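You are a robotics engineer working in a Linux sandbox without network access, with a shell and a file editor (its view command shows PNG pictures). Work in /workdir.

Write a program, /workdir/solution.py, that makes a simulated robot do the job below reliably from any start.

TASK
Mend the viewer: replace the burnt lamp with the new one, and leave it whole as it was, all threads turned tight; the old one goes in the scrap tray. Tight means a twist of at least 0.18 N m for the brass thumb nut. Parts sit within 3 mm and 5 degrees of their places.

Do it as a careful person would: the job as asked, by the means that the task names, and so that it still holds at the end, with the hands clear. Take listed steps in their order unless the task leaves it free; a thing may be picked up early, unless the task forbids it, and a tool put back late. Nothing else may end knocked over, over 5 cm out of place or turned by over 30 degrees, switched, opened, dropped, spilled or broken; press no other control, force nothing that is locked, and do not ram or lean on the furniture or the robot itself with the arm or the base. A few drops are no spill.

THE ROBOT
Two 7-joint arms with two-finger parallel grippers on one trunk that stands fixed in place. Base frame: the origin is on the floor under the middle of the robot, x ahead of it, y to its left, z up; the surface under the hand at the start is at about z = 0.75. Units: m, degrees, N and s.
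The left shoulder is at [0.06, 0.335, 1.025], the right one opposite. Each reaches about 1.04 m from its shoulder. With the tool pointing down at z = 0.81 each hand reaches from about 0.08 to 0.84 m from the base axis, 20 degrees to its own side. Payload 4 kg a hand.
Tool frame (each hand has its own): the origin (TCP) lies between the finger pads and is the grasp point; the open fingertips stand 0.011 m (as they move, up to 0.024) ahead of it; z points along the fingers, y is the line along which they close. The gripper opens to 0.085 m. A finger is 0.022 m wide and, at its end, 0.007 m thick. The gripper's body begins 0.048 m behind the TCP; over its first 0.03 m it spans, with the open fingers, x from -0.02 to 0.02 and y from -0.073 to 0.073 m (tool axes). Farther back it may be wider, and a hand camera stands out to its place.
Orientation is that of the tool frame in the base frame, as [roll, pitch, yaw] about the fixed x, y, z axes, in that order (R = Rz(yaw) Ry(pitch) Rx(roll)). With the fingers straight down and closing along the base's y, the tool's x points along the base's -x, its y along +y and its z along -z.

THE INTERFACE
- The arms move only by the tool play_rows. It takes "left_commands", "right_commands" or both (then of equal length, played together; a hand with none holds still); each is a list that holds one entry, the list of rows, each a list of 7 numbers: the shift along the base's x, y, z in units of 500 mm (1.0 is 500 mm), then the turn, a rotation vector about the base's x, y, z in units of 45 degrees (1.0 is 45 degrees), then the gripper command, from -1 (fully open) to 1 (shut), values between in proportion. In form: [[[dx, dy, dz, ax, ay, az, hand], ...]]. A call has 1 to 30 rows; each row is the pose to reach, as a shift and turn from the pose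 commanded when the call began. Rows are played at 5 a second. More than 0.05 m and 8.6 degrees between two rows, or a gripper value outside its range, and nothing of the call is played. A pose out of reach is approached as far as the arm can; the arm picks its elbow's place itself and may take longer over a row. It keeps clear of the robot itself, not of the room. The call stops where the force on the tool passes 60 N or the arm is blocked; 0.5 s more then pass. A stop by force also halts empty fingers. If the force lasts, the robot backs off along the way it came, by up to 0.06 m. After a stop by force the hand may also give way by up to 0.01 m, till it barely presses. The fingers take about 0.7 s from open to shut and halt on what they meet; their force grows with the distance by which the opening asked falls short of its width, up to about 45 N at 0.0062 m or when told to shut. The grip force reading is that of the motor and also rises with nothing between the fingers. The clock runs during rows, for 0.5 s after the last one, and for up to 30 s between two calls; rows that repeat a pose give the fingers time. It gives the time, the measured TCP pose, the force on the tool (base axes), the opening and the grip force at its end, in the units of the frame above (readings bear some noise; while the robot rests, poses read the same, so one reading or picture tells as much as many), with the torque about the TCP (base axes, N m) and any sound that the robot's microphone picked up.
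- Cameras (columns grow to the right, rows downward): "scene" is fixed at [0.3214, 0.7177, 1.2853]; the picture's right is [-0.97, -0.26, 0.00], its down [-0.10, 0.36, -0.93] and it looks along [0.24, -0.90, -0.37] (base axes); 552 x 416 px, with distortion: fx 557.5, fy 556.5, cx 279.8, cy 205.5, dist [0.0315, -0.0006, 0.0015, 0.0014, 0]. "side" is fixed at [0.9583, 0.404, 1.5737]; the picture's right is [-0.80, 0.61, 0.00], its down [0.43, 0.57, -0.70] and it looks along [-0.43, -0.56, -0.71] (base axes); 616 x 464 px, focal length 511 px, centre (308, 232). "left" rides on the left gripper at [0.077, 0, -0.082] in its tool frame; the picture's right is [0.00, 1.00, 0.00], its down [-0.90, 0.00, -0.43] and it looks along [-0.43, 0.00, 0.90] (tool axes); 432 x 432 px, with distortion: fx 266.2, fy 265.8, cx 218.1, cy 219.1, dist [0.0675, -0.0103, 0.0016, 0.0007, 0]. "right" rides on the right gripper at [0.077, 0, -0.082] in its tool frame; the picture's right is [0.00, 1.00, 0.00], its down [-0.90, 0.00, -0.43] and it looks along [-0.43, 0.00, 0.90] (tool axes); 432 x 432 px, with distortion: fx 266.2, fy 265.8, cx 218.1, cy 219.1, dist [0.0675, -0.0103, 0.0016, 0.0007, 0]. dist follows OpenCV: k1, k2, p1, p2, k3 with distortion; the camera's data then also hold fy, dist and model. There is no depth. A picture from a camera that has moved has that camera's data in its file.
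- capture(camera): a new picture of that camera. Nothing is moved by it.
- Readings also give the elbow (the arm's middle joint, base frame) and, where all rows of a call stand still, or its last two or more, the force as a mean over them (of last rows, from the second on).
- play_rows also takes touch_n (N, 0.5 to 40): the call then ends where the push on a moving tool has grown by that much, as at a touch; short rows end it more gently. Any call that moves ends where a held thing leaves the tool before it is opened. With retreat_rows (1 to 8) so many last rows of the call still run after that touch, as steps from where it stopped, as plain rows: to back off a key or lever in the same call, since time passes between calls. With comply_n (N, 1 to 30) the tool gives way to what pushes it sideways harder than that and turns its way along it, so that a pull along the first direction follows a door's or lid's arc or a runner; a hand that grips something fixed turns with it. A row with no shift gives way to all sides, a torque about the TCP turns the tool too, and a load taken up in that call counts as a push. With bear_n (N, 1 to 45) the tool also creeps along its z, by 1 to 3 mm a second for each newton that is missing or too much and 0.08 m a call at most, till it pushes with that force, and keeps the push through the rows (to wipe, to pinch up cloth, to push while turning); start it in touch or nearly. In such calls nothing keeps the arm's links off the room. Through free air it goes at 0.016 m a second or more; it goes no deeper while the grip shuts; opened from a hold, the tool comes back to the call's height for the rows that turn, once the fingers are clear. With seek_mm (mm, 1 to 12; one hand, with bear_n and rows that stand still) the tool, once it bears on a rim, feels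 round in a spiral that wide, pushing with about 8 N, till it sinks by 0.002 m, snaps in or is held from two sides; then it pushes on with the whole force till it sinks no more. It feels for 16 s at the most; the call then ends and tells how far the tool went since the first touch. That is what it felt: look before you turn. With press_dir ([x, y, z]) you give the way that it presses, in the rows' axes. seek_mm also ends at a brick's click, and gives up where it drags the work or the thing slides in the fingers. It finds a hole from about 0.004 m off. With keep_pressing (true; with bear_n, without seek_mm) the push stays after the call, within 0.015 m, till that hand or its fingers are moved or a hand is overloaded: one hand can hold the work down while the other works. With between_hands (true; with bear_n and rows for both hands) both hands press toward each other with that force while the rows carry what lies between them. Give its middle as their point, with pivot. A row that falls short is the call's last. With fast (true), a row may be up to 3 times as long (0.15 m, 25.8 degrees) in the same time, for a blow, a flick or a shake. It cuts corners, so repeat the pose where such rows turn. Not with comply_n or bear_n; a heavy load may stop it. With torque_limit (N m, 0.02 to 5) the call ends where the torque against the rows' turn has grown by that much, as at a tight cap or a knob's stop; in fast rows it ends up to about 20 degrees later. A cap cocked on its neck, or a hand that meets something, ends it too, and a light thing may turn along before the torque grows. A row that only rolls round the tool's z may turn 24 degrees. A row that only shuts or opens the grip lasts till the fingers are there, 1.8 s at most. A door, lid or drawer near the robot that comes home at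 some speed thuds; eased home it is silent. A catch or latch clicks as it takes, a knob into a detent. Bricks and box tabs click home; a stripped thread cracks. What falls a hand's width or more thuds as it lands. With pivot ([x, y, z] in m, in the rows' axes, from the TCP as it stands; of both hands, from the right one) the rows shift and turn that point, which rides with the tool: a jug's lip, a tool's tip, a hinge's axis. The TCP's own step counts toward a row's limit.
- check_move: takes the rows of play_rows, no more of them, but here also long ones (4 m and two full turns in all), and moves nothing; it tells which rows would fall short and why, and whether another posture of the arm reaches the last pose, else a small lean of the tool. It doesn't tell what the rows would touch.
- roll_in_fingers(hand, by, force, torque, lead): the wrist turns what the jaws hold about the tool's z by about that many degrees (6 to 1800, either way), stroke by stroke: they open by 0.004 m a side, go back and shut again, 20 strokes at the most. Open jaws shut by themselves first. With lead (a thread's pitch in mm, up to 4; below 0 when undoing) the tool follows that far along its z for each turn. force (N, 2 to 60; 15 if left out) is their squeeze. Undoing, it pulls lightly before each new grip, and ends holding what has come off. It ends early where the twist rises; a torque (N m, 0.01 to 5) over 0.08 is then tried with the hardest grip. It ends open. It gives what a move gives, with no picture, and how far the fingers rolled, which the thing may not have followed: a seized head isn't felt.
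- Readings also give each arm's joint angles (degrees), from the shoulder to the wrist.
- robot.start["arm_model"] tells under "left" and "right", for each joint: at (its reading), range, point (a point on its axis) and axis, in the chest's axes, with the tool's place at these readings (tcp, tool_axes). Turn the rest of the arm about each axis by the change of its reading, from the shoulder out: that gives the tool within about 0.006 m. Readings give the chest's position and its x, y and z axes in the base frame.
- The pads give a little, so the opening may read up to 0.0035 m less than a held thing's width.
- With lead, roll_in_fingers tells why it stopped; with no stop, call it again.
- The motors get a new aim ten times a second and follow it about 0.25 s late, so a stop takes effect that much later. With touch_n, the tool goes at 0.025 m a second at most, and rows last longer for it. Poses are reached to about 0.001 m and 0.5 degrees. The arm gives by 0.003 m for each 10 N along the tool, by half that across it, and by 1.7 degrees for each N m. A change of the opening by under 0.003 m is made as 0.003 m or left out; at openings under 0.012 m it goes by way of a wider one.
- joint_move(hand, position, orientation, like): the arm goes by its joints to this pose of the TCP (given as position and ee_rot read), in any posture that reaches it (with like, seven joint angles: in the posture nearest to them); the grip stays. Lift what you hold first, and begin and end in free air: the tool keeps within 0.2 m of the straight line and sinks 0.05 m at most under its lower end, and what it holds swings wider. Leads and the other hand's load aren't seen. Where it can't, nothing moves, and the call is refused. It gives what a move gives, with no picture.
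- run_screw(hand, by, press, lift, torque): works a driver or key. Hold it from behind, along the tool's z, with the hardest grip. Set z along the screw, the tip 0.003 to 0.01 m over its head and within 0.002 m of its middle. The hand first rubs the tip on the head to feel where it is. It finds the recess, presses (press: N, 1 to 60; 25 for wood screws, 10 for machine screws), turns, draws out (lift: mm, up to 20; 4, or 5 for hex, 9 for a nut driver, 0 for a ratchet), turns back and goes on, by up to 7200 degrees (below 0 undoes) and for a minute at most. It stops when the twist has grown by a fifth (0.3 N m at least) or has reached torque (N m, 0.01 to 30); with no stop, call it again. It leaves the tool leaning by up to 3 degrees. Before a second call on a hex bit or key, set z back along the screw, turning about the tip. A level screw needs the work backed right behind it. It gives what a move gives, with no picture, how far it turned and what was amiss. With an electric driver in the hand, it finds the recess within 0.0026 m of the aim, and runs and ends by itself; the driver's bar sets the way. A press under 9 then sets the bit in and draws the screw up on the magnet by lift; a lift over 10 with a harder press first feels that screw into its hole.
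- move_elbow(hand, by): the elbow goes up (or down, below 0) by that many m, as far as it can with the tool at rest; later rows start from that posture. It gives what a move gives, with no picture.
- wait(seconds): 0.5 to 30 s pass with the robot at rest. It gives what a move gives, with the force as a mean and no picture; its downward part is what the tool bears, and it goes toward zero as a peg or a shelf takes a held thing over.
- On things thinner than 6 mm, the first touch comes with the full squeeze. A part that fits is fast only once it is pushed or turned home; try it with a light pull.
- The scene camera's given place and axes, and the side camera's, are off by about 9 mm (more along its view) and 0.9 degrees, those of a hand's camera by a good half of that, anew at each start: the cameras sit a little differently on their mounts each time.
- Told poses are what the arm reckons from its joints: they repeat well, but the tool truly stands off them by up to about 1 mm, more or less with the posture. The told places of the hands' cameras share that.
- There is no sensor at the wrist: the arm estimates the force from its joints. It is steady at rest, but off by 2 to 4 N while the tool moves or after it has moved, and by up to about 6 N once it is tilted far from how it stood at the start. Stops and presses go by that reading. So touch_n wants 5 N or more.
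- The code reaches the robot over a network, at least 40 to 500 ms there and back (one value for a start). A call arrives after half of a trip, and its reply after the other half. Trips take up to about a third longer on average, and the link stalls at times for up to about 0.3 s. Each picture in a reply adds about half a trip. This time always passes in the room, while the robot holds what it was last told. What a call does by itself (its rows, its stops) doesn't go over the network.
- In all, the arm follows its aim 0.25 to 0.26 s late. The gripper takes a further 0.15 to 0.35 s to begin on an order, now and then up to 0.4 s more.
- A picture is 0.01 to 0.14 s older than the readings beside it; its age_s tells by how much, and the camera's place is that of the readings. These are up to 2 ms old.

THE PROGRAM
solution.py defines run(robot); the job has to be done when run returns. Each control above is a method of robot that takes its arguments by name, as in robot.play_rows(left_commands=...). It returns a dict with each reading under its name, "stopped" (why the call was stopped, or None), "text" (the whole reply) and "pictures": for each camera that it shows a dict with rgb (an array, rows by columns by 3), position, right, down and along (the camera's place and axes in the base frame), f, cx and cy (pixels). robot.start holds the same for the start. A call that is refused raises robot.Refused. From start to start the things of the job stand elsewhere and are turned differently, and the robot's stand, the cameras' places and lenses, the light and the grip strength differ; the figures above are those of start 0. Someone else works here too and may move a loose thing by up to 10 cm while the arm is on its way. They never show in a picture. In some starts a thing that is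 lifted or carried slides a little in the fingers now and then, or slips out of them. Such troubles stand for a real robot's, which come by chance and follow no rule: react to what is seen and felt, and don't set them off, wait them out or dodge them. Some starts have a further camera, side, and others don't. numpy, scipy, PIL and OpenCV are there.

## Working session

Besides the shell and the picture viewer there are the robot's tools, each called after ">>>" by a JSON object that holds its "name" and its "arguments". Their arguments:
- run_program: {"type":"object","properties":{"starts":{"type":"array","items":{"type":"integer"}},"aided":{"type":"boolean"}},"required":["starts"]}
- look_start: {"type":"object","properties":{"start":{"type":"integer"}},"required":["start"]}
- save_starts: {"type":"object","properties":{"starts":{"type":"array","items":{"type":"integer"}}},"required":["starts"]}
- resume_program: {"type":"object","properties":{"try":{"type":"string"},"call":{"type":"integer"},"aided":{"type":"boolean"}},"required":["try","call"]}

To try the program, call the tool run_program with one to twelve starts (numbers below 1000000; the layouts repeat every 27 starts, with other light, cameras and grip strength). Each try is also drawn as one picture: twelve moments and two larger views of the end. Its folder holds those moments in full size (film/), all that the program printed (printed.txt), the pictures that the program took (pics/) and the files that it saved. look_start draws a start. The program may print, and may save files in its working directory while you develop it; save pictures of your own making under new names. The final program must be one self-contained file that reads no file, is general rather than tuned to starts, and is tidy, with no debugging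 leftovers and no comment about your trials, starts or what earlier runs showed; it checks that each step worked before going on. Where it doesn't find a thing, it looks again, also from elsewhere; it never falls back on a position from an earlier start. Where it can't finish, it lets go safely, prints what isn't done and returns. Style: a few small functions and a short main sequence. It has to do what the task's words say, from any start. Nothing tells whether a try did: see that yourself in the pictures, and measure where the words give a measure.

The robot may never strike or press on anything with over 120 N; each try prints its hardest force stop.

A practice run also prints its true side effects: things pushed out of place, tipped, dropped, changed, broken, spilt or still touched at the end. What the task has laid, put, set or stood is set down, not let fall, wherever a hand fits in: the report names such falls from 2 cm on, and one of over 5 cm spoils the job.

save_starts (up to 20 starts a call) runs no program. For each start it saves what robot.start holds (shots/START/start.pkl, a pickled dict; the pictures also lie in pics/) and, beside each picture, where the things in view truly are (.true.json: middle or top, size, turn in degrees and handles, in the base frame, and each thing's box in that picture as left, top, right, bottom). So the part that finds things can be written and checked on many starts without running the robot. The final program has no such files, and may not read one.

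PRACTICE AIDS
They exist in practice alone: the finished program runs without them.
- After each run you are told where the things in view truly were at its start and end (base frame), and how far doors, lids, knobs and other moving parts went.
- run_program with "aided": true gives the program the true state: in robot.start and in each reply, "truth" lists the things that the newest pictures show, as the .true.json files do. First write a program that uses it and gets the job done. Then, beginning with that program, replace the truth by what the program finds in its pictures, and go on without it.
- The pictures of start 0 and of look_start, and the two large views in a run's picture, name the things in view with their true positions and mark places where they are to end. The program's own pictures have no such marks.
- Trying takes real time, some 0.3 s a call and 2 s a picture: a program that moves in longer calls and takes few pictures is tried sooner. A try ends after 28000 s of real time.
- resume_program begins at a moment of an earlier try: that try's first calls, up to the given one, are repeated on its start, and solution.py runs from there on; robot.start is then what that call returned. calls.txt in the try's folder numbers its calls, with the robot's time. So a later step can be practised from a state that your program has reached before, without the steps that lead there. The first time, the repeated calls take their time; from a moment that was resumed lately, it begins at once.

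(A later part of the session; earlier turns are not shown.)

```bash
cd /workdir && wc -l src/*.py && cat src/a_base.py src/c_arm.py
```

```text
  291 src/a_base.py
  179 src/b_vision.py
  153 src/c_arm.py
  196 src/d_bench.py
  210 src/e_plan.py
  469 src/f_job.py
   40 src/z_dev.py
 1538 total
"""Mend the viewer: take it apart, swap the lamp, build it up again and tighten the nuts.

The left arm does the work. Its hand camera finds the parts by fitting their known shapes to the
pictures, and a height map of the bench decides how the hand may stand and travel.
"""
from collections import Counter, namedtuple
from contextlib import suppress
from functools import cache, cached_property
from itertools import product

import cv2
import numpy as np
from scipy import ndimage
from scipy.optimize import least_squares
from scipy.spatial.transform import Rotation as Rot

TABLE = 0.75
UP = np.array([0.0, 0.0, 1.0])
SHOULDER = np.array([0.06, 0.335, 1.025])
WRIST = np.array([0.0, 0.0, -0.3095])      # in the tool frame
PAD = np.array([0.0, 0.0, 0.012])          # where the pads bear, in the tool frame
RIGHT_HAND = np.array([0.24, -0.3, 1.2])   # where the other hand waits
HOME = {'position': [0.45, 0.2, 1.12], 'orientation': [180, 0, 0], 'like': [15, 12, -5, 80, 0, 88, -5]}
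PARKED = {'position': RIGHT_HAND.tolist(), 'orientation': [180, 0, 140], 'like': [10, -17, 0, 92, 0, 105, 130]}
UPPER_ARM, FOREARM = 0.421, 0.314
FOLDED, REACH = 0.265, 0.724               # the least and the most from the shoulder to the wrist
BEND = 107                                 # how far the wrist bends
OPEN = 0.085
POST_X, POST_TOP, RING_TOP = 0.07, 0.141, 0.028    # in the viewer's frame
NUT_DOWN, NUT_UP, PITCH = 0.132, 0.139, 0.00125    # a nut's height when tight and at the thread's end
TRAY_FLOOR = 0.003
ASIDE, TRAY, SEAT, TIGHT = 'aside', 'into the tray', 'into its place', 'tight'


class Failed(Exception):
    """A step did not work, but may be tried again."""


class Hopeless(Exception):
    """The job can't be finished."""


# ---------------------------------------------------------------- geometry

def frame(position=(0, 0, 0), rot=Rot.identity()):
    pose = np.eye(4)
    pose[:3, :3], pose[:3, 3] = rot.as_matrix(), position
    return pose


def twist(six):
    return frame(six[:3], Rot.from_rotvec(six[3:]))


def carry(pose, points):
    return np.asarray(points) @ pose[:3, :3].T + pose[:3, 3]


def spin(yaw):
    return Rot.from_euler('z', yaw, degrees=True)


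def at(point, z):
    return np.array([point[0], point[1], z])


def heading(vector):
    return np.degrees(np.arctan2(vector[1], vector[0]))


def apart(a, b):
    return np.linalg.norm(np.asarray(a)[..., :2] - np.asarray(b)[:2], axis=-1)


def squared(rot):
    """The nearest turn that leaves one of a thing's own axes upright."""
    up = rot.inv().apply(UP)
    axis = np.sign(up) * (abs(up) == abs(up).max())
    return Rot.from_rotvec(np.cross(rot.apply(axis), UP)) * rot


def around(angles):
    return np.column_stack([np.cos(angles), np.sin(angles), 0 * angles])


class Solid:
    """An upright box (half sizes a, b) or cylinder (radius a) in a thing's own frame."""

    def __init__(self, colour, low, high, a, b=None, x=0.0, y=0.0, holes=(), wall=None):
        self.colour, self.wall = colour, wall or colour
        self.low, self.high, self.a, self.b, self.holes = low, high, a, b, holes
        self.middle = np.array([x, y, 0.0])
        if b:
            self.corners = np.array([[a, b, 0], [-a, b, 0], [-a, -b, 0], [a, -b, 0]])
        else:
            self.corners = a * around(np.arange(20) * np.pi / 10)
        self.sides = np.roll(self.corners, -1, axis=0) - self.corners
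        normals = np.cross(self.sides, UP) / np.linalg.norm(self.sides, axis=1)[:, None]
        self.normals = np.vstack([normals, UP, -UP])
        self.offsets = np.r_[np.sum(normals * (self.corners + self.middle), axis=1), high, -low]

    def holds(self, points):
        return np.all(points @ self.normals.T < self.offsets, axis=1)

    def hides(self, points, eye):
        """Which points the solid hides from the eye."""
        outside = points @ self.normals.T - self.offsets + 0.0003
        rate = (eye - points) @ self.normals.T
        crossing = -outside / np.where(abs(rate) < 1e-12, 1e-12, rate)
        enter = np.max(np.where(rate < 0, crossing, 0), axis=1)
        return enter < np.min(np.where(rate < 0, 1, crossing), axis=1)

    def rim(self, count):
        """Points round the outline, with its direction there."""
        if self.b:
            shares = (np.arange(count) + 0.5) / count
            points = self.corners[:, None] + shares[:, None] * self.sides[:, None]
            return points.reshape(-1, 3) + self.middle, np.repeat(self.sides, count, axis=0)
        ring = around(np.arange(3 * count) * 2 * np.pi / (3 * count))
        return self.a * ring + self.middle, np.cross(UP, ring)

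    def edges(self, eye):
        """Points and directions of the edges and outlines that the eye may see."""
        points, along = self.rim(10)
        long = np.linalg.norm(along, axis=1) > 0.01
        lines = [(points[long] + z * UP, along[long]) for z in (self.low, self.high)]
        ring = around(np.arange(24) * np.pi / 12)
        for x, radius, z in self.holes:
            lines.append((radius * ring + self.middle + (x, 0, z), np.cross(UP, ring)))
        feet = self.corners
        if not self.b:
            grazing = np.arccos(min(1, self.a / apart(eye, self.middle)))
            feet = self.a * around(np.radians(heading(eye - self.middle)) + np.array([-grazing, grazing]))
        for z in np.arange(self.low + 0.002, self.high, max(0.004, (self.high - self.low) / 10)):
            lines.append((feet + self.middle + z * UP, feet * 0 + UP))
        return [np.vstack(part) for part in zip(*lines)]

    def faces(self, lying):
        """Points on the faces, with the colour that each should show. Metal ends mirror the mat when they lie."""
        outline = self.rim(5)[0]
        inner = np.vstack([self.middle + share * (outline - self.middle) for share in (0.65, 0.85)])
        for x, radius, _ in self.holes:
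            inner = inner[np.linalg.norm(inner - self.middle - (x, 0, 0), axis=1) > radius + 0.001]
        levels = np.linspace(self.low, self.high, 4)[1:3]
        return [(None if lying and self.wall != self.colour else self.colour, np.vstack([inner + self.low * UP, inner + self.high * UP])),
                (self.wall, np.vstack([outline + z * UP for z in levels]))]


def bored(radius, *levels, xs=(0.0,)):
    return [(x, radius, z) for x in xs for z in levels]


# colour and size: the patch that a thing makes in a picture. tips: how far over it may lie.
# waist, width and room: where a part is gripped, how wide it is there, and how far under that the fingers may go.
Kind = namedtuple('Kind', 'solids colour size tips waist width room', defaults=(0, 0, 0))
ENDS = (-POST_X, POST_X)
PATTERNED_END = {'new lamp': 1, 'diffuser': -1}    # the diodes are on top, the opening is underneath
KINDS = {
    'base': Kind([Solid('teal', 0, 0.022, 0.095, 0.045),
                  Solid('black', 0.022, RING_TOP, 0.022, holes=bored(0.016, RING_TOP)),
                  *(Solid(None, 0.022, POST_TOP, 0.004, x=x) for x in ENDS)], 'teal', 0.08, [0]),
    'tray': Kind([Solid('blue', 0, TRAY_FLOOR, 0.046, 0.036),
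                  *(Solid(None, 0.037, 0.038, 0.056, 0.0002, y=y) for y in (-0.0575, 0.0575)),
                  *(Solid(None, 0.037, 0.038, 0.0002, 0.046, x=x) for x in (-0.0675, 0.0675))], 'blue', 0.05, [0]),
    'new lamp': Kind([Solid('pale', 0, 0.026, 0.015, wall='other')], 'other', 0.014, [0, 90], 0.015, 0.03, 0.006),
    'burnt lamp': Kind([Solid('other', 0, 0.026, 0.015)], 'other', 0.014, [0, 90], 0.015, 0.03, 0.006),
    'diffuser': Kind([Solid('pale', 0, 0.036, 0.027, holes=bored(0.023, 0))],
                     'pale', 0.024, [0, 90], 0.021, 0.054, 0.009),
    'plate': Kind([Solid('pale', 0, 0.012, 0.085, 0.025, holes=bored(0.016, 0, 0.012) + bored(0.005, 0, 0.012, xs=ENDS))],
                  'pale', 0.045, [0], 0.007, 0.05, 0.004),
    'sleeve': Kind([Solid('black', 0, 0.05, 0.01, holes=bored(0.005, 0, 0.05))],
                   'black', 0.014, [0, 90], 0.032, 0.02, 0.01),
    'bridge': Kind([Solid('teal', 0, 0.012, 0.085, 0.018, holes=bored(0.005, 0, 0.012, xs=ENDS)),
                    Solid('black', 0.012, 0.028, 0.014), Solid('black', 0.028, 0.062, 0.017, 0.017)],
                   'black', 0.02, [0, 90], 0.046, 0.034, 0.012),
    'nut': Kind([Solid(None, 0, 0.005, 0.009, holes=bored(0.004, 0)),
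                 Solid('brass', 0.005, 0.015, 0.015, holes=bored(0.004, 0.015), wall='other')],
                'brass', 0.013, [0, 90, 180], 0.01, 0.03, 0.007),
}


def fingertip(gap):
    """How far the fingertips stand ahead of the TCP."""
    return np.sqrt(0.057 ** 2 - (gap / 2 - 0.005) ** 2) - 0.033


def fingers(gap):
    tip, wide = fingertip(gap), 0.05 + 0.27 * gap
    solids = [Solid(None, -0.08, -0.048, 0.02, 0.04)]
    for side in (-1, 1):
        for low, high, a, inner, outer in ((tip - 0.04, tip, 0.011, gap / 2, gap / 2 + 0.008),
                                           (-0.05, tip - 0.026, 0.014, gap / 2 + 0.002, gap / 2 + 0.024),
                                           (-0.08, -0.03, 0.02, gap / 2 + 0.004, wide)):
            solids.append(Solid(None, low, high, a, (outer - inner) / 2, y=side * (outer + inner) / 2))
    return solids


HOUSING = [Solid(None, -0.12, -0.076, 0.02, 0.025, x=0.082), Solid(None, -0.12, -0.076, 0.015, 0.022, x=-0.042),
           Solid(None, -0.3, -0.08, 0.045), Solid(None, -0.12, -0.09, 0.02, 0.025, x=0.045)]


def hull(solids):
    """Points on the solids, close enough together to test them against the height map."""
    points = []
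    for solid in solids:
        outline = solid.rim(2 + int(max(solid.a, solid.b or 0) / 0.005))[0]
        outline = np.vstack([outline, solid.corners + solid.middle, (outline + solid.middle) / 2])
        points += [outline + z * UP for z in np.linspace(solid.low, solid.high, 2 + int((solid.high - solid.low) / 0.03))]
    return np.vstack(points)


class Thing:
    """Something on the bench. A part also knows its seat in the viewer's frame."""

    def __init__(self, name, seat=None, solids=None, pose=None):
        self.name, self.kind, self.pose = name, KINDS.get(name), pose
        self.solids = solids or self.kind.solids
        self.round, self.length = not self.solids[0].b, self.solids[-1].high
        self.seat = None if seat is None else frame(seat)
        self.seated = seat is not None
        self.tight = self.lost = self.tumbled = self.buried = False

    @cached_property
    def hull(self):
        return hull(self.solids)

    @property
    def place(self):
        return self.pose[:3, 3]

    @property
    def rot(self):
        return Rot.from_matrix(self.pose[:3, :3])

    def waist(self, pose=None):
        return carry(self.pose if pose is None else pose, self.kind.waist * UP)

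    def body(self, pose=None):
        return carry(self.pose if pose is None else pose, self.hull)

    def shift(self, pose):
        """How far any of its points lies from where it would in this pose."""
        return np.linalg.norm(self.body() - self.body(pose), axis=1).max()

    def lose(self):
        """Give up what is known of it: it has to be found anew."""
        self.lost, self.seated = True, False

    def mouth(self):
        """How far above its seat the part first meets its post or ring."""
        return (RING_TOP if self.round and not self.seat[0, 3] else POST_TOP) - self.seat[2, 3]

    def tilt(self):
        return np.degrees(np.arccos(np.clip(self.pose[2, 2], -1, 1)))

    def lying(self):
        return 45 < self.tilt() < 135

    def resting(self, place, rot, support=TABLE):
        """Its pose when it lies on a level support, turned like this, with its waist over the place."""
        return frame(at(place - rot.apply(self.kind.waist * UP), support - rot.apply(self.hull)[:, 2].min()), rot)

    def turns(self):
        """The ways in which it may lie on a level support."""
        return [Rot.from_euler('xz', [tip, yaw], degrees=True) for tip in self.kind.tips
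                for yaw in (range(0, 360, 15) if tip == 90 else [0] if self.round else range(0, 180, 10))]

    def own(self, points):
        """The points in its own frame."""
        return carry(np.linalg.inv(self.pose), points)

    def hides(self, points, eye):
        points, eye = self.own(points), self.own(eye)
        return np.any([solid.hides(points, eye) for solid in self.solids], axis=0)

    def overlaps(self, others):
        """True if much of it would lie inside these things."""
        core = carry(self.pose, np.vstack([0.7 * solid.corners + solid.middle + z * UP for solid in self.solids
                                           for z in np.linspace(solid.low, solid.high, 5)[1:4]]))
        inside = [solid.holds(other.own(core)) for other in others for solid in other.solids]
        return bool(inside) and np.any(inside, axis=0).mean() > 0.4


class Tray(Thing):
    """Its flared walls hide what lies beside it."""
    MOUTH = Solid(None, 0.037, 0.038, 0.0675, 0.0575)

    def hides(self, points, eye):
        points = self.own(points)
        outside = np.any(abs(points[:, :2]) > (0.048, 0.038) + 0.58 * points[:, 2:], axis=1)
        return outside & self.MOUTH.hides(points, self.own(eye))

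# ---------------------------------------------------------------- moving

def tool_turn(yaw, lean):
    """Fingers down; a positive lean takes the wrist away from the camera's side."""
    return Rot.from_euler('yz', [180 + lean, yaw], degrees=True)


def wound(yaw, point):
    """The same yaw within the wrist's one turn, whose middle has the camera on the far side."""
    bearing = heading(point - SHOULDER)
    return bearing + (yaw - bearing) % 360


def off_middle(yaw, point):
    return abs(yaw - heading(point - SHOULDER) - 180)


def overreach(wrist, along):
    """About the tilt (rad) that the tool lacks, if the wrist is too far away or, with the elbow up, bent too far."""
    reach = wrist - SHOULDER
    length = np.linalg.norm(reach)
    droop = np.arccos(np.clip((length ** 2 + FOREARM ** 2 - UPPER_ARM ** 2) / (2 * length * FOREARM), -1, 1))
    return max((length - REACH) / 0.36, (np.arccos(reach @ along / length) - droop - np.radians(BEND)) / 3)


def tool_pose(point, yaw, lean, tip):
    """The tool's pose that puts tip at the point, and its tilt toward the shoulder for lack of reach."""
    axis = np.cross(point - SHOULDER, UP)
    axis, turn, tilt = axis / np.linalg.norm(axis), tool_turn(yaw, lean), 0.0
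    for _ in range(8):
        rot = Rot.from_rotvec(axis * tilt) * turn
        short = overreach(point + rot.apply(WRIST - tip), rot.apply(UP))
        if short < 3e-5:
            break
        tilt += short
    return frame(point - rot.apply(tip), rot), np.degrees(tilt)


def hemmed_in(pose):
    """True if the wrist would come too near the other hand or its own shoulder."""
    wrist = carry(pose, WRIST)
    return apart(wrist, RIGHT_HAND) < 0.16 or np.linalg.norm(wrist - SHOULDER) < FOLDED


def turn_between(a, b):
    return Rot.from_matrix(b[:3, :3] @ a[:3, :3].T).as_rotvec(degrees=True)


class Arm:
    """The left arm, steered by a point of the tool (tip), a yaw, a lean and an opening."""

    def __init__(self, robot):
        self.robot, self.tip, self.lean, self.opening = robot, PAD, 0.0, OPEN
        self.least_gap, self.target, self.snags, self.cramped = 0.0, np.eye(4), [], True
        self.read(robot.start)
        self.follow()

    def read(self, reply):
        self.pose = frame(reply['left_position'], Rot.from_euler('xyz', reply['left_ee_rot'], degrees=True))
        joints = np.array(reply['left_joint angles'])
        self.gap, self.wrist = reply['left_finger_gap'], joints[6]
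        self.cramped |= joints[5] < 0 or abs(joints[[0, 2]]).max() > 120 or 'out of reach' in reply.get('text', '')

    def follow(self):
        """Take the measured pose as the commanded one, as the robot does after a stop."""
        self.aim, self.point = self.pose, carry(self.pose, self.tip)
        about = heading(self.point - SHOULDER) - self.wrist
        self.yaw = about + (heading(self.pose[:3, 1]) - 90 - about) % 360

    def state(self):
        return {'point': self.point, 'yaw': self.yaw, 'lean': self.lean, 'opening': self.opening}

    def steer_by(self, tip):
        self.tip, self.point = tip, carry(self.aim, tip)

    def leg(self, start, step=0.035, turn=8.0, **goal):
        """Evenly spaced states from start to the goal, none farther apart than a row allows."""
        end = {**start, **goal}
        count = 1 + int(max(np.linalg.norm(end['point'] - start['point']) / step, abs(end['yaw'] - start['yaw']) / turn) - 1e-6)
        while True:
            states = [{key: start[key] + (end[key] - start[key]) * k / count for key in start} for k in range(count + 1)]
            poses = [tool_pose(state['point'], state['yaw'], state['lean'], self.tip)[0] for state in states]
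            if all(np.linalg.norm(turn_between(a, b)) < turn + 0.05 and np.linalg.norm((b - a)[:3, 3]) < 0.045
                   for a, b in zip(poses, poses[1:])):
                return [({**state, 'opening': end['opening']}, pose) for state, pose in zip(states[1:], poses[1:])]
            count += 1 + count // 10

    def play(self, legs, **options):
        """Play the legs one after the other. False if the robot stopped short."""
        state, path = self.state(), []
        if not np.allclose(self.aim, tool_pose(self.point, self.yaw, self.lean, self.tip)[0], atol=0.004):
            legs = [{}, *legs]
        for leg in legs:
            path += self.leg(state, **leg)
            state, self.target = path[-1]
        for first in range(0, len(path), 30):
            part, rows, turned = path[first:first + 30], [], np.zeros(3)
            for state, pose in part:
                short = turn_between(self.aim, pose)
                long = short * (1 - 360 / (np.linalg.norm(short) + 1e-9))
                turned = min(short, long, key=lambda way: np.linalg.norm(way - turned))
                grip = np.clip(1 - 2 * state['opening'] / OPEN, -1, 1)
                rows.append(np.r_[(pose - self.aim)[:3, 3] / 0.5, turned / 45, grip].tolist())
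            reply = self.robot.play_rows(left_commands=[rows], **options)
            self.read(reply)
            self.aim = pose
            self.point, self.yaw, self.lean, self.opening = state.values()
            note_move(self, reply, legs, options)  #D
            short = bool(reply['stopped']) or 'out of reach' in reply['text']
            if short:
                self.lean = min(part, key=lambda row: np.linalg.norm(row[1] - self.pose))[0]['lean']
                self.follow()
            if self.gap < self.least_gap:
                raise Failed('the part slipped out of the fingers')
            if short:
                return False
        return True

    def move(self, *legs):
        if not self.play(legs):
            raise Failed('the arm was stopped')

    def go(self, **goal):
        self.move(goal)

    def lower(self, point, step=0.005, touch=10, within=0.002):
        """Go down to the point, stopping at a touch. True if it got there, or nearly."""
        return self.play([{'point': point, 'step': step}], touch_n=touch) or self.height() < point[2] + within

    def go_home(self):
        """Rise and take an untwisted posture: a twisted arm can't turn the hand as planned."""
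        self.play([{'point': self.point + 0.05 * UP}, {'point': at(self.point, 1.1), 'lean': 0.0}])
        with suppress(self.robot.Refused):
            self.read(self.robot.joint_move(hand='left', **HOME))
        self.lean, self.cramped = 0.0, False
        self.follow()
        note('home', self.point, self.yaw)  #D

    def height(self):
        return carry(self.pose, self.tip)[2]


def park_right_arm(robot, left):
    """Draw the right arm back. Its elbow goes up first, so that it doesn't swing out to the side."""
    for _ in range(3):
        with suppress(robot.Refused):
            robot.move_elbow(hand='right', by=0.1)
        with suppress(robot.Refused):
            if not robot.joint_move(hand='right', **PARKED)['stopped']:
                return
        left.go_home()
    raise Hopeless('the right arm cannot be drawn back')
```

```bash
cd /workdir && cat src/d_bench.py src/e_plan.py
```

```text
# ---------------------------------------------------------------- the bench

CELL, CORNER, CELLS = 0.0025, np.array([0.0, -0.65]), (480, 520)
GRID = np.stack([*(CORNER[:, None, None] + CELL * np.indices(CELLS)), np.full(CELLS, TABLE)], axis=-1)
LEVEL = (0.004, 0.004, 0, 0, 0, 0.04)
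LOOSE = (0.004, 0.004, 0.002, 0.08, 0.08, 0.08)
SNUG = (0.001, 0.001, 0.001, 0.02, 0.02, 0.02)
SURE, GOOD = 0.3, 0.48    # how well a thing must fit where it is expected, and where it is sought


def cells(points):
    index = np.clip((points[..., :2] - CORNER) / CELL + 0.5, 0, np.subtract(CELLS, 1)).astype(int)
    return index[..., 0], index[..., 1]


def grown(heights, margin):
    width = 2 * int(round(margin / CELL)) + 1
    return cv2.dilate(heights, cv2.getStructuringElement(cv2.MORPH_ELLIPSE, (width, width)))


def tops(things):
    """How high the things reach in each cell; 0 where there is none."""
    heights = np.zeros(CELLS, np.float32)
    for thing in things:
        for solid in thing.solids:
            corners = carry(thing.pose, np.vstack([solid.corners + solid.middle + z * UP for z in (solid.low, solid.high)]))
            outline = cv2.convexHull(np.column_stack(cells(corners)[::-1]).astype(np.int32))
            heights = np.maximum(heights, cv2.fillConvexPoly(0 * heights, outline, float(corners[:, 2].max())))
    return heights


def headroom(points, heights):
    return np.min(points[:, 2] - heights[cells(points)])


class Bench:
    """What is known of the things on the table and of the free mat between them."""

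    def __init__(self):
        self.base, self.tray, self.new_lamp = Thing('base'), Tray('tray'), Thing('new lamp', (0, 0, 0.022))
        self.burnt_lamp, self.diffuser = Thing('burnt lamp', (0, 0, 0.022)), Thing('diffuser', (0, 0, 0.022))
        self.plate, self.bridge = Thing('plate', (0, 0, 0.058)), Thing('bridge', (0, 0, 0.12))
        self.sleeves = [Thing('sleeve', (x, 0, 0.07)) for x in ENDS]
        self.nuts = [Thing('nut', (x, 0, NUT_DOWN)) for x in ENDS]
        self.stack = [self.diffuser, self.plate, *self.sleeves, self.bridge, *self.nuts]
        self.parts = [self.new_lamp, self.burnt_lamp, *self.stack]
        self.new_lamp.seated = False
        self.mount, self.free = np.eye(4), np.zeros(CELLS, bool)
        x, y = GRID[..., 0], GRID[..., 1]
        self.in_reach = (abs(x - 0.54) < 0.34) & (abs(y) < 0.5) & (2 * x + y > 0.25) & (apart(GRID, RIGHT_HAND) > 0.17)

    def things(self, *without):
        return [thing for thing in (self.base, self.tray, *self.parts) if thing.pose is not None and thing not in without]

    def scene(self, thing):
        """What moves together with the thing, and the rest."""
        viewer = [self.base] + [part for part in self.parts if part.seated]
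        group = viewer if thing in viewer else [thing]
        return group, [other for other in self.things(*group) if not other.lost]

    def put(self, thing, pose):
        thing.pose = pose
        for part in self.parts:
            if part.seated:
                part.pose = self.base.pose @ part.seat

    def seat_of(self, part):
        return self.base.pose @ part.seat

    def neighbours(self, part):
        """The loose parts that lie on it or close beside it."""
        near = grown(tops([part]), 0.02) > 0
        return [other for other in self.parts if other is not part and not other.seated and near[cells(other.body())].any()]

    def has_arrived(self, part, goal):
        if goal in (SEAT, TIGHT):
            run_down = part.name != 'nut' or part.seat[2, 3] < NUT_DOWN + 0.0025
            return part.seated and run_down and (goal == SEAT or part.tight)
        if part.seated or part.lost:
            return False
        if goal == TRAY:
            return np.all(abs(self.tray.own(part.waist())) < (0.045, 0.035, 0.03))
        clear = headroom(part.body(), grown(self.heights(part), 0.015)) > -0.004
        return clear and part.tilt() < 6 and part.place[2] < TABLE + 0.005

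    def steps_left(self):
        """The parts and goals that are still open, in their order."""
        steps = [(part, ASIDE) for part in self.parts if part.buried]
        steps += [(part, ASIDE) for part in reversed(self.stack) if self.burnt_lamp.seated]
        steps += [(self.burnt_lamp, TRAY)]
        steps += [(part, SEAT) for part in [self.new_lamp, *self.stack]]
        steps += [(nut, TIGHT) for nut in reversed(self.nuts)]
        return [step for step in steps if not self.has_arrived(*step)]

    def note_free(self, pictures):
        """Mark as free what these pictures show of the mat, and the ground under known things."""
        for picture in pictures:
            mat = cv2.morphologyEx(picture.masks['mat'], cv2.MORPH_OPEN, np.ones((9, 9)))
            self.free |= sample(mat, picture.project(GRID)) > 0.9
        regions = ndimage.label(self.free | (grown(tops(self.things()), 0.02) > 0))[0]
        self.free = regions == 1 + np.argmax(np.bincount(regions.ravel())[1:])

    def heights(self, *without):
        """The height map. Whatever is not free counts as a slope that rises from its outline."""
        inside = cv2.distanceTransform(np.uint8(~self.free), cv2.DIST_L2, 3) * CELL
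        return np.maximum(TABLE + np.minimum(1.7 * inside, 0.2), tops(self.things(*without)))

    def calibrate(self, close, far):
        """Find the error of the camera's mount from pictures of the viewer that were taken all round."""
        (viewer, _), pose, seen = self.scene(self.base), self.base.pose, []
        for picture in close:
            self.put(self.base, pose)
            sweep([picture], viewer, [], 0.022, 0.002)
            refine([picture], viewer, [], (0.004, 0.004, 0.008, 0, 0, 0.03))
            seen.append(self.base.place - pose[:3, 3])
        effects = np.vstack([np.hstack([np.eye(3)[:, :2], -picture.camera[:3, :3]]) for picture in close])
        shifts = np.linalg.lstsq(effects, np.concatenate(seen), rcond=None)[0]
        self.mount[:] = self.mount @ frame(shifts[2:])
        self.put(self.base, frame(at(shifts, 0)) @ pose)
        return refine(close + far, viewer, [], LEVEL, spans=(5, 3, 2, 2), mount_slack=[0.005] * 3 + [0.008] * 3)

    def patches(self, pictures, thing):
        """Places where the pictures show a patch of the thing's colour and size that is no known part."""
        group, others = self.scene(thing)
        grid = GRID[::2, ::2].copy()
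        grid[..., 2] = np.maximum(TABLE, cv2.medianBlur(tops(others)[::2, ::2].copy(), 5)) + thing.kind.size
        points, size, strength = grid.reshape(-1, 3), thing.kind.size / (2 * CELL), 0
        for picture in pictures:
            patch = sample(picture.masks[thing.kind.colour], picture.project(points))
            patch[patch > 0] *= picture.shows(points[patch > 0], others)
            patch = patch.reshape(grid.shape[:2])
            strength = np.maximum(strength, ndimage.gaussian_filter(patch, 0.6 * size) - ndimage.gaussian_filter(patch, 1.6 * size))
        loose = [other for other in others if other.seat is not None and (not other.seated or other.name == thing.name)]
        strength *= (self.in_reach & (grown(tops(loose), 0.005) == 0))[::2, ::2]
        peaks = (strength == ndimage.maximum_filter(strength, 1 + int(3 * size))) & (strength > 0.08)
        return grid[peaks][np.argsort(-strength[peaks])[:6]] - thing.kind.size * UP

    def best_pose(self, pictures, thing, poses, radius, slack=LEVEL):
        """How well the thing fits near the best of these poses, and where."""
        (group, others), tried, fitted = self.scene(thing), [], []
        for pose in poses:
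            self.put(thing, pose)
            fit = sweep(pictures, group, others, radius, 0.001 + 0.06 * radius)
            tried.append((0 if thing.overlaps(others) else fit, thing.pose))
        for _, pose in sorted(tried, key=lambda pair: -pair[0])[:4]:
            self.put(thing, pose)
            fit = refine(pictures, group, others, slack, frame(thing.waist()), spans=(6, 4, 2))
            fitted.append((0 if thing.overlaps(others) else fit * stands_out(pictures, thing), thing.pose))
        return max(fitted, key=lambda pair: pair[0])

    def guesses(self, pictures, thing, places):
        """For each place the level pose in which the thing fits best there, the likeliest first."""
        found, heights = [], grown(tops(self.scene(thing)[1]), thing.solids[0].a)
        for place in places:
            supports = {TABLE} if thing.seat is None else {TABLE, round(place[2], 3), round(max(TABLE, float(heights[cells(place)])), 3)}
            poses = [thing.resting(place, rot, support) for support in supports for rot in thing.turns()]
            found.append(self.best_pose(pictures, thing, poses, 0.004 + thing.kind.size))
        return sorted(found, key=lambda pair: -pair[0])

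    def try_leaning(self, pictures, part, level_fit):
        """Take a part as leaning on something if it fits clearly better so. Gives the fit."""
        level = best = 1.15 * level_fit, part.pose
        for angle in (0.4, 0.2) if level_fit < 0.7 else ():
            low, rots = part.body()[:, 2].min(), [Rot.from_rotvec(angle * axis) * part.rot for axis in around(np.arange(8) * np.pi / 4)]
            poses = [part.resting(part.waist(), rot, support) for rot in [part.rot, *rots] for support in {TABLE, round(low, 3)}]
            best = max(best, self.best_pose(pictures, part, poses, 0.012, LOOSE), key=lambda pair: pair[0])
            part.pose = best[1]
        return level_fit if best is level else best[0]

    def right_way_up(self, pictures, part):
        """Turn a part's pose end for end if the pictures show its pattern or collar at the other end."""
        pose, end = part.pose, PATTERNED_END.get(part.name)
        flipped = pose @ frame(part.length * UP, Rot.from_euler('x', np.pi))
        if end and pattern(pictures, part, end) < pattern(pictures, part, -end):
            part.pose = flipped
        elif part.name == 'nut' and part.tilt() < 45:
            fit, part.pose = agreement(pictures, *self.scene(part)), flipped
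            if agreement(pictures, *self.scene(part)) < 0.85 * fit:
                part.pose = pose

    def try_seat(self, pictures, part, rival):
        """Take a part as seated unless it fits better in a rival pose. Gives that fit, or 0."""
        pose, fits = part.pose, []
        for z in np.arange(NUT_DOWN, NUT_UP + 1e-6, 0.001) if part.name == 'nut' else [part.seat[2, 3]]:
            part.pose = self.base.pose @ frame(at(part.seat[:3, 3], z))
            fits.append((refine(pictures, *self.scene(part), (0.0005, 0.0005, 0, 0, 0, 0), spans=(2,)), z))
        fit, z = max(fits)
        seat, distinct, part.pose = part.place, stands_out(pictures, part), pose
        alike = part.tilt() < 6 and np.linalg.norm(part.place - seat) < 0.01
        if fit < SURE or fit * distinct < rival * (0.9 if alike else 1.05):
            return 0
        part.seat[2, 3], part.seated = z + 1e-6, True
        self.put(self.base, self.base.pose)
        return fit


# ---------------------------------------------------------------- planning

SLACK = 0.014    # how much wider than a part the fingers open
LEANS = (0, 10, -10, 20, -20, 30, -30, -38, 42, 52)
FINGERTIP = fingertip(0.0) * UP


class Grip(namedtuple('Grip', 'tip rot width lean')):
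    """How a part sits in the fingers: its waist and its turn in the tool frame, its width
    between them, and the hand's lean for setting it down."""

    def pose(self, part):
        return frame(self.tip, self.rot) @ frame(-part.kind.waist * UP)

    def landed(self, yaw):
        """The part's turn when the hand sets it down at this yaw."""
        return tool_turn(yaw, self.lean) * self.rot


class Imprint:
    """The edges of a part as the camera saw them when it had just been gripped."""

    def __init__(self, picture, part, grip, others):
        points, across = picture.edges([part], others)
        pixels = picture.project(points)
        found, clear = picture.nearest_edges(pixels, across, 3)
        keep = clear > 0.6
        self.part, self.grip, self.points = part, grip, part.own(points[keep])
        self.across, self.offsets, self.down = across[keep], (found - pixels)[keep], -picture.hand.pose[2, :3]
        self.strength = np.clip(picture.contrast(found[keep], self.across), 0.03, 0.15)

    def grip_in(self, picture):
        """The grip that explains where these edges are now: the part may have sunk or tipped."""
        tip, rot, width, lean = self.grip
        slides = np.array(list(product([0, *np.arange(0.0015, 0.015, 0.0005)], np.arange(-16, 17, 2))))
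        grips = [Grip(tip + sunk * self.down, Rot.from_euler('y', -tipped, degrees=True) * rot, width, lean + tipped)
                 for sunk, tipped in slides]
        points = np.array([carry(picture.hand.pose @ grip.pose(self.part), self.points) for grip in grips])
        shown = np.minimum(1, picture.contrast(picture.project(points) + self.offsets, self.across) / self.strength)
        scores = shown.sum(axis=1) / (len(self.points) + 1) - abs(slides) @ (4, 0.012) - 0.05 * slides.any(axis=1)
        note('hold', self.part.name, len(self.points), 'zero %.2f best %.2f' % (scores[8], scores.max()), slides[np.argmax(scores)] * (1000, 1))  #D
        return grips[np.argmax(scores)]


def pad_point(width, lean, room):
    """The point of the pads that leaves their lowest corner this much room under it."""
    sin, cos = np.sin(np.radians(lean)), np.cos(np.radians(lean))
    inset = 0.011 * min(1, room / (0.011 * abs(sin) + 0.003 * cos))
    return np.array([np.sign(sin) * (inset - 0.011), 0, fingertip(width) - (room - inset * abs(sin)) / cos])


def grip_on(part, yaw, lean, shift=0.0, depth=0.012):
    """The grip of a hand that stands so, shifted along its pads and at most this deep under the waist."""
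    kind, rot = part.kind, tool_turn(yaw, lean).inv() * part.rot
    closing = rot.inv().apply((0, 1, 0))
    square = closing * (1, 1, 0) if part.round and abs(closing[2]) < 0.7 else closing * (abs(closing) == abs(closing).max())
    rot = rot * Rot.from_rotvec(np.cross(square / np.linalg.norm(square), closing))
    room = min(depth, kind.room if part.tilt() < 45 else max(0.002, part.waist()[2] - part.body()[:, 2].min() - 0.0025))
    offset = tool_turn(0, lean).inv().apply((shift, 0, 0))
    if square[2]:
        offset += rot.apply((kind.waist - part.length / 2) * UP)
        return Grip(pad_point(part.length, lean, room) + offset, rot, part.length, 0.0 if part.round else lean)
    up = rot.apply(UP)
    leans = np.degrees(np.arctan2(up[0], -up[2])) + np.array([0, 90, -90, 180, -180])
    return Grip(pad_point(kind.width, lean, room) + offset, rot, kind.width, leans[abs(leans - 7) < 49][0])


def yaws_at(point, yaws=None):
    if yaws is None:
        return heading(point - SHOULDER) + np.arange(30, 331, 15)
    return [wound(yaw, point) for yaw in yaws]


def grip_yaws(part):
    """The hand's yaws in which the pads close squarely on the part: across it or on its ends."""
    x, y, z = part.pose[:3, :3].T
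    if part.round and abs(z[2]) > 0.98:
        return yaws_at(part.waist())
    ways = [np.cross(UP, z), z] if part.round else [x, y, z] if part.name == 'bridge' else [y, z]
    return yaws_at(part.waist(), [heading(way) + side for way in ways if abs(way[2]) < 0.6 for side in (90, 270)])


def nut_lean(nut, seat):
    """The hand stands upright over a nut, unless it is too far away for that."""
    tilt = tool_pose(at(seat[:3, 3], TABLE + NUT_UP + nut.kind.waist), 0, 0, PAD)[1]
    return 0.0 if tilt < 3 else 1.75 * tilt


@cache
def hand_hull(gap):
    return hull(fingers(gap) + HOUSING)


def cheapest(ways):
    """The way of least cost, which comes first in each; None if none will do."""
    return min((way for way in ways if way[0] < np.inf), key=lambda way: way[0], default=None)


class Planner:
    """Chooses how the hand stands when it takes a part and when it sets it down."""

    def __init__(self, bench, part, arm):
        self.bench, self.part, self.arm = bench, part, arm
        self.heights = bench.heights(part)
        self.maps = [grown(self.heights, margin) for margin in (0.0025, 0.0075, 0.015)]

    def clearance(self, height):
        """For each cell the distance to whatever stands higher than this."""
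        return cv2.distanceTransform(np.uint8(self.heights < TABLE + height), cv2.DIST_L2, 3) * CELL

    def snags(self, pose):
        """How often something has just gone wrong with the hand about like this."""
        return sum(np.linalg.norm(carry(pose - snag, hand_hull(0.0)[::20]), axis=1).max() < 0.08 for snag in self.arm.snags)

    def cost(self, point, yaw, lean, grip, seated=False):
        """How awkward it is for the hand to stand so."""
        pose = tool_pose(point, yaw, lean, grip.tip)[0]
        points = carry(pose, hand_hull(grip.width + SLACK))
        tight = [headroom(points, heights) < 0.001 for heights in self.maps]
        lifted = at(point, TABLE + POST_TOP + self.part.kind.waist) if self.part.seat[0, 3] or not self.part.round else point
        tilt = tool_pose(lifted if seated else point + 0.02 * UP, yaw, lean, grip.tip)[1]
        if tight[0] or tilt > 11 or off_middle(yaw, point) > 156 or hemmed_in(pose):
            return np.inf
        return (3 * tight[1] + 0.7 * tight[2] + 2 * self.snags(pose) ** 2 + 0.4 * tilt ** 2 + abs(lean) / 15
                + (off_middle(yaw, point) / 140) ** 4 + abs(yaw - self.arm.yaw) / 500)

    def taking(self, goal):
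        """The cost, the yaw, the lean and the grip for taking the part to this goal; None if there is no way."""
        part, leans, shifts = self.part, LEANS, [0, 0.007, -0.007] + [0.045, -0.045] * (self.part.name == 'plate')
        if goal == SEAT and part.tilt() > 6:
            return None
        if part.name == 'nut' and (part.seated or goal == SEAT):
            leans = [nut_lean(part, self.bench.seat_of(part))]
        best = self.best_grip(goal, leans, [(0, 0.012)])
        if not part.seated and goal != SEAT and (not best or self.arm.snags[1:]):
            best = self.best_grip(goal, leans, list(product(shifts, (0.012, 0.004))))
        note('plan', part.name, goal, best and (best[:3], best[3].tip, best[3].width, best[3].lean))  #D
        return best

    def best_grip(self, goal, leans, variants):
        part, ways, best = self.part, [], None
        for yaw, lean, (shift, depth) in product(grip_yaws(part), leans, variants):
            grip = grip_on(part, yaw, lean, shift, depth)
            over = 0 if goal == TRAY else 1 - grip.landed(0).apply(UP)[2]
            cost = self.cost(part.waist(), yaw, lean, grip, part.seated) + abs(grip.lean) / 15
            unusual = bool(shift) + (depth < 0.012) + (grip.width != part.kind.width)
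            ways.append((cost + 25 * over + 2 * unusual, yaw, lean, grip))
        for cost, yaw, lean, grip in sorted(ways, key=lambda way: way[0]):
            if cost < (best[0] if best else np.inf):
                landing = self.landing(grip, goal) if goal in (SEAT, TRAY) else [0]
                best = cheapest(filter(None, [best, landing and (cost + landing[0], yaw, lean, grip)]))
        return best

    def resting(self, grip, place, yaw, support):
        """The held part's pose when it is set down there, or just above if the fingers reach lower."""
        pose = self.part.resting(place, grip.landed(yaw), support)
        depth = -tool_turn(0, grip.lean).apply(hand_hull(grip.width + SLACK) - grip.tip)[:, 2].min()
        return frame(max(0, support + 0.0015 + depth - self.part.waist(pose)[2]) * UP) @ pose

    def landing(self, grip, goal):
        """The cost, the part's pose and the hand's yaw for setting it down; None if there is no way."""
        part, seat, tray = self.part, self.bench.seat_of(self.part), self.bench.tray.place
        if goal == ASIDE:
            return cheapest(self.parkings(grip))
        if goal == TRAY:
            ways = [(0, self.resting(grip, tray, yaw, TABLE + TRAY_FLOOR), yaw) for yaw in yaws_at(tray)]
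        else:
            as_before = wound(heading(seat[:3, 0]) - heading(grip.landed(0).apply((1, 0, 0))), seat[:3, 3])
            ways = [(0, seat, as_before)] + [(2 * (part.name != 'nut'), seat, yaw) for yaw in yaws_at(seat[:3, 3]) if part.round]
        return cheapest((extra + self.cost(part.waist(pose), yaw, grip.lean, grip, goal == SEAT), pose, yaw)
                        for extra, pose, yaw in ways)

    def parkings(self, grip):
        """Ways to set the part on the free mat. One that lies over needs room to be stood up there."""
        part, low, tall = self.part, self.clearance(0.001), self.clearance(0.065)
        spots = GRID[::6, ::6].reshape(-1, 3)
        spots = spots[(abs(apart(spots, SHOULDER) - 0.51) < 0.17) & (apart(spots, RIGHT_HAND) > 0.23) & (low[cells(spots)] > 0.03)]
        for yaw in range(0, 360, 30):
            pose = self.resting(grip, np.zeros(3), yaw, TABLE)
            under = cells(spots[:, None] + part.body(pose)[::3])
            costs = (100 * np.maximum(0, 0.055 - low[under].min(axis=1)) + 30 * np.maximum(0, 0.09 - tall[under].min(axis=1))
                     + 20 * np.maximum(0, 0.38 - spots[:, 0]) + 6 * apart(spots, self.arm.point))
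            order = [index for index in np.argsort(costs) if low[under][index].min() > 0.015]
            for index in order[:12] + order[12::15]:
                there = frame(at(spots[index], 0)) @ pose
                point = part.waist(there)
                cost = costs[index] + self.cost(point, wound(yaw, point), grip.lean, grip)
                if pose[2, 2] < 0.7:
                    cost += min(20, *(self.cost(point + 0.004 * UP, wound(heading(pose[:3, 2]) + side, point), lean, grip._replace(tip=PAD))
                                      for side, lean in ((0, 52), (180, -38))))
                yield cost, there, wound(yaw, point)

    def shoves(self):
        """Ways to push the part into the open with shut fingers: the cost, start, end, yaw and lean."""
        body, own, low = self.part.body(), tops([self.part]), self.clearance(0.001)
        beside, resting = grown(own, 0.0175), min(0, headroom(body, self.heights))
        for way in around(np.radians(np.arange(0, 360, 15))):
            line = body.mean(axis=0) + np.arange(-0.12, 0.07, 0.005)[:, None] * way
            path = line[max(0, np.argmax(beside[cells(line)] > 0) - 1):][:13]
            if min(headroom(body + far * way, self.heights) for far in (0.015, 0.03, 0.045)) < resting - 0.004:
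                continue
            for yaw, lean in product(yaws_at(path[0], heading(way) + np.arange(0, 360, 90)), (0, 25, -25)):
                poses = [tool_pose(point, yaw, lean, FINGERTIP)[0] for point in path[::3]]
                rise = 0.003 - min(headroom(carry(pose, hand_hull(0.0)), self.maps[0]) for pose in poses)
                start, end = path[[0, -1]] + rise * UP
                if own[cells(path)].max() > start[2] + 0.005 and off_middle(yaw, start) < 156:
                    cost = 2 * self.snags(tool_pose(end, yaw, lean, FINGERTIP)[0]) + abs(lean) / 25 + 20 * start[2]
                    yield cost - 100 * low[cells(body + 0.04 * way)].mean(), start, end, yaw, lean
```

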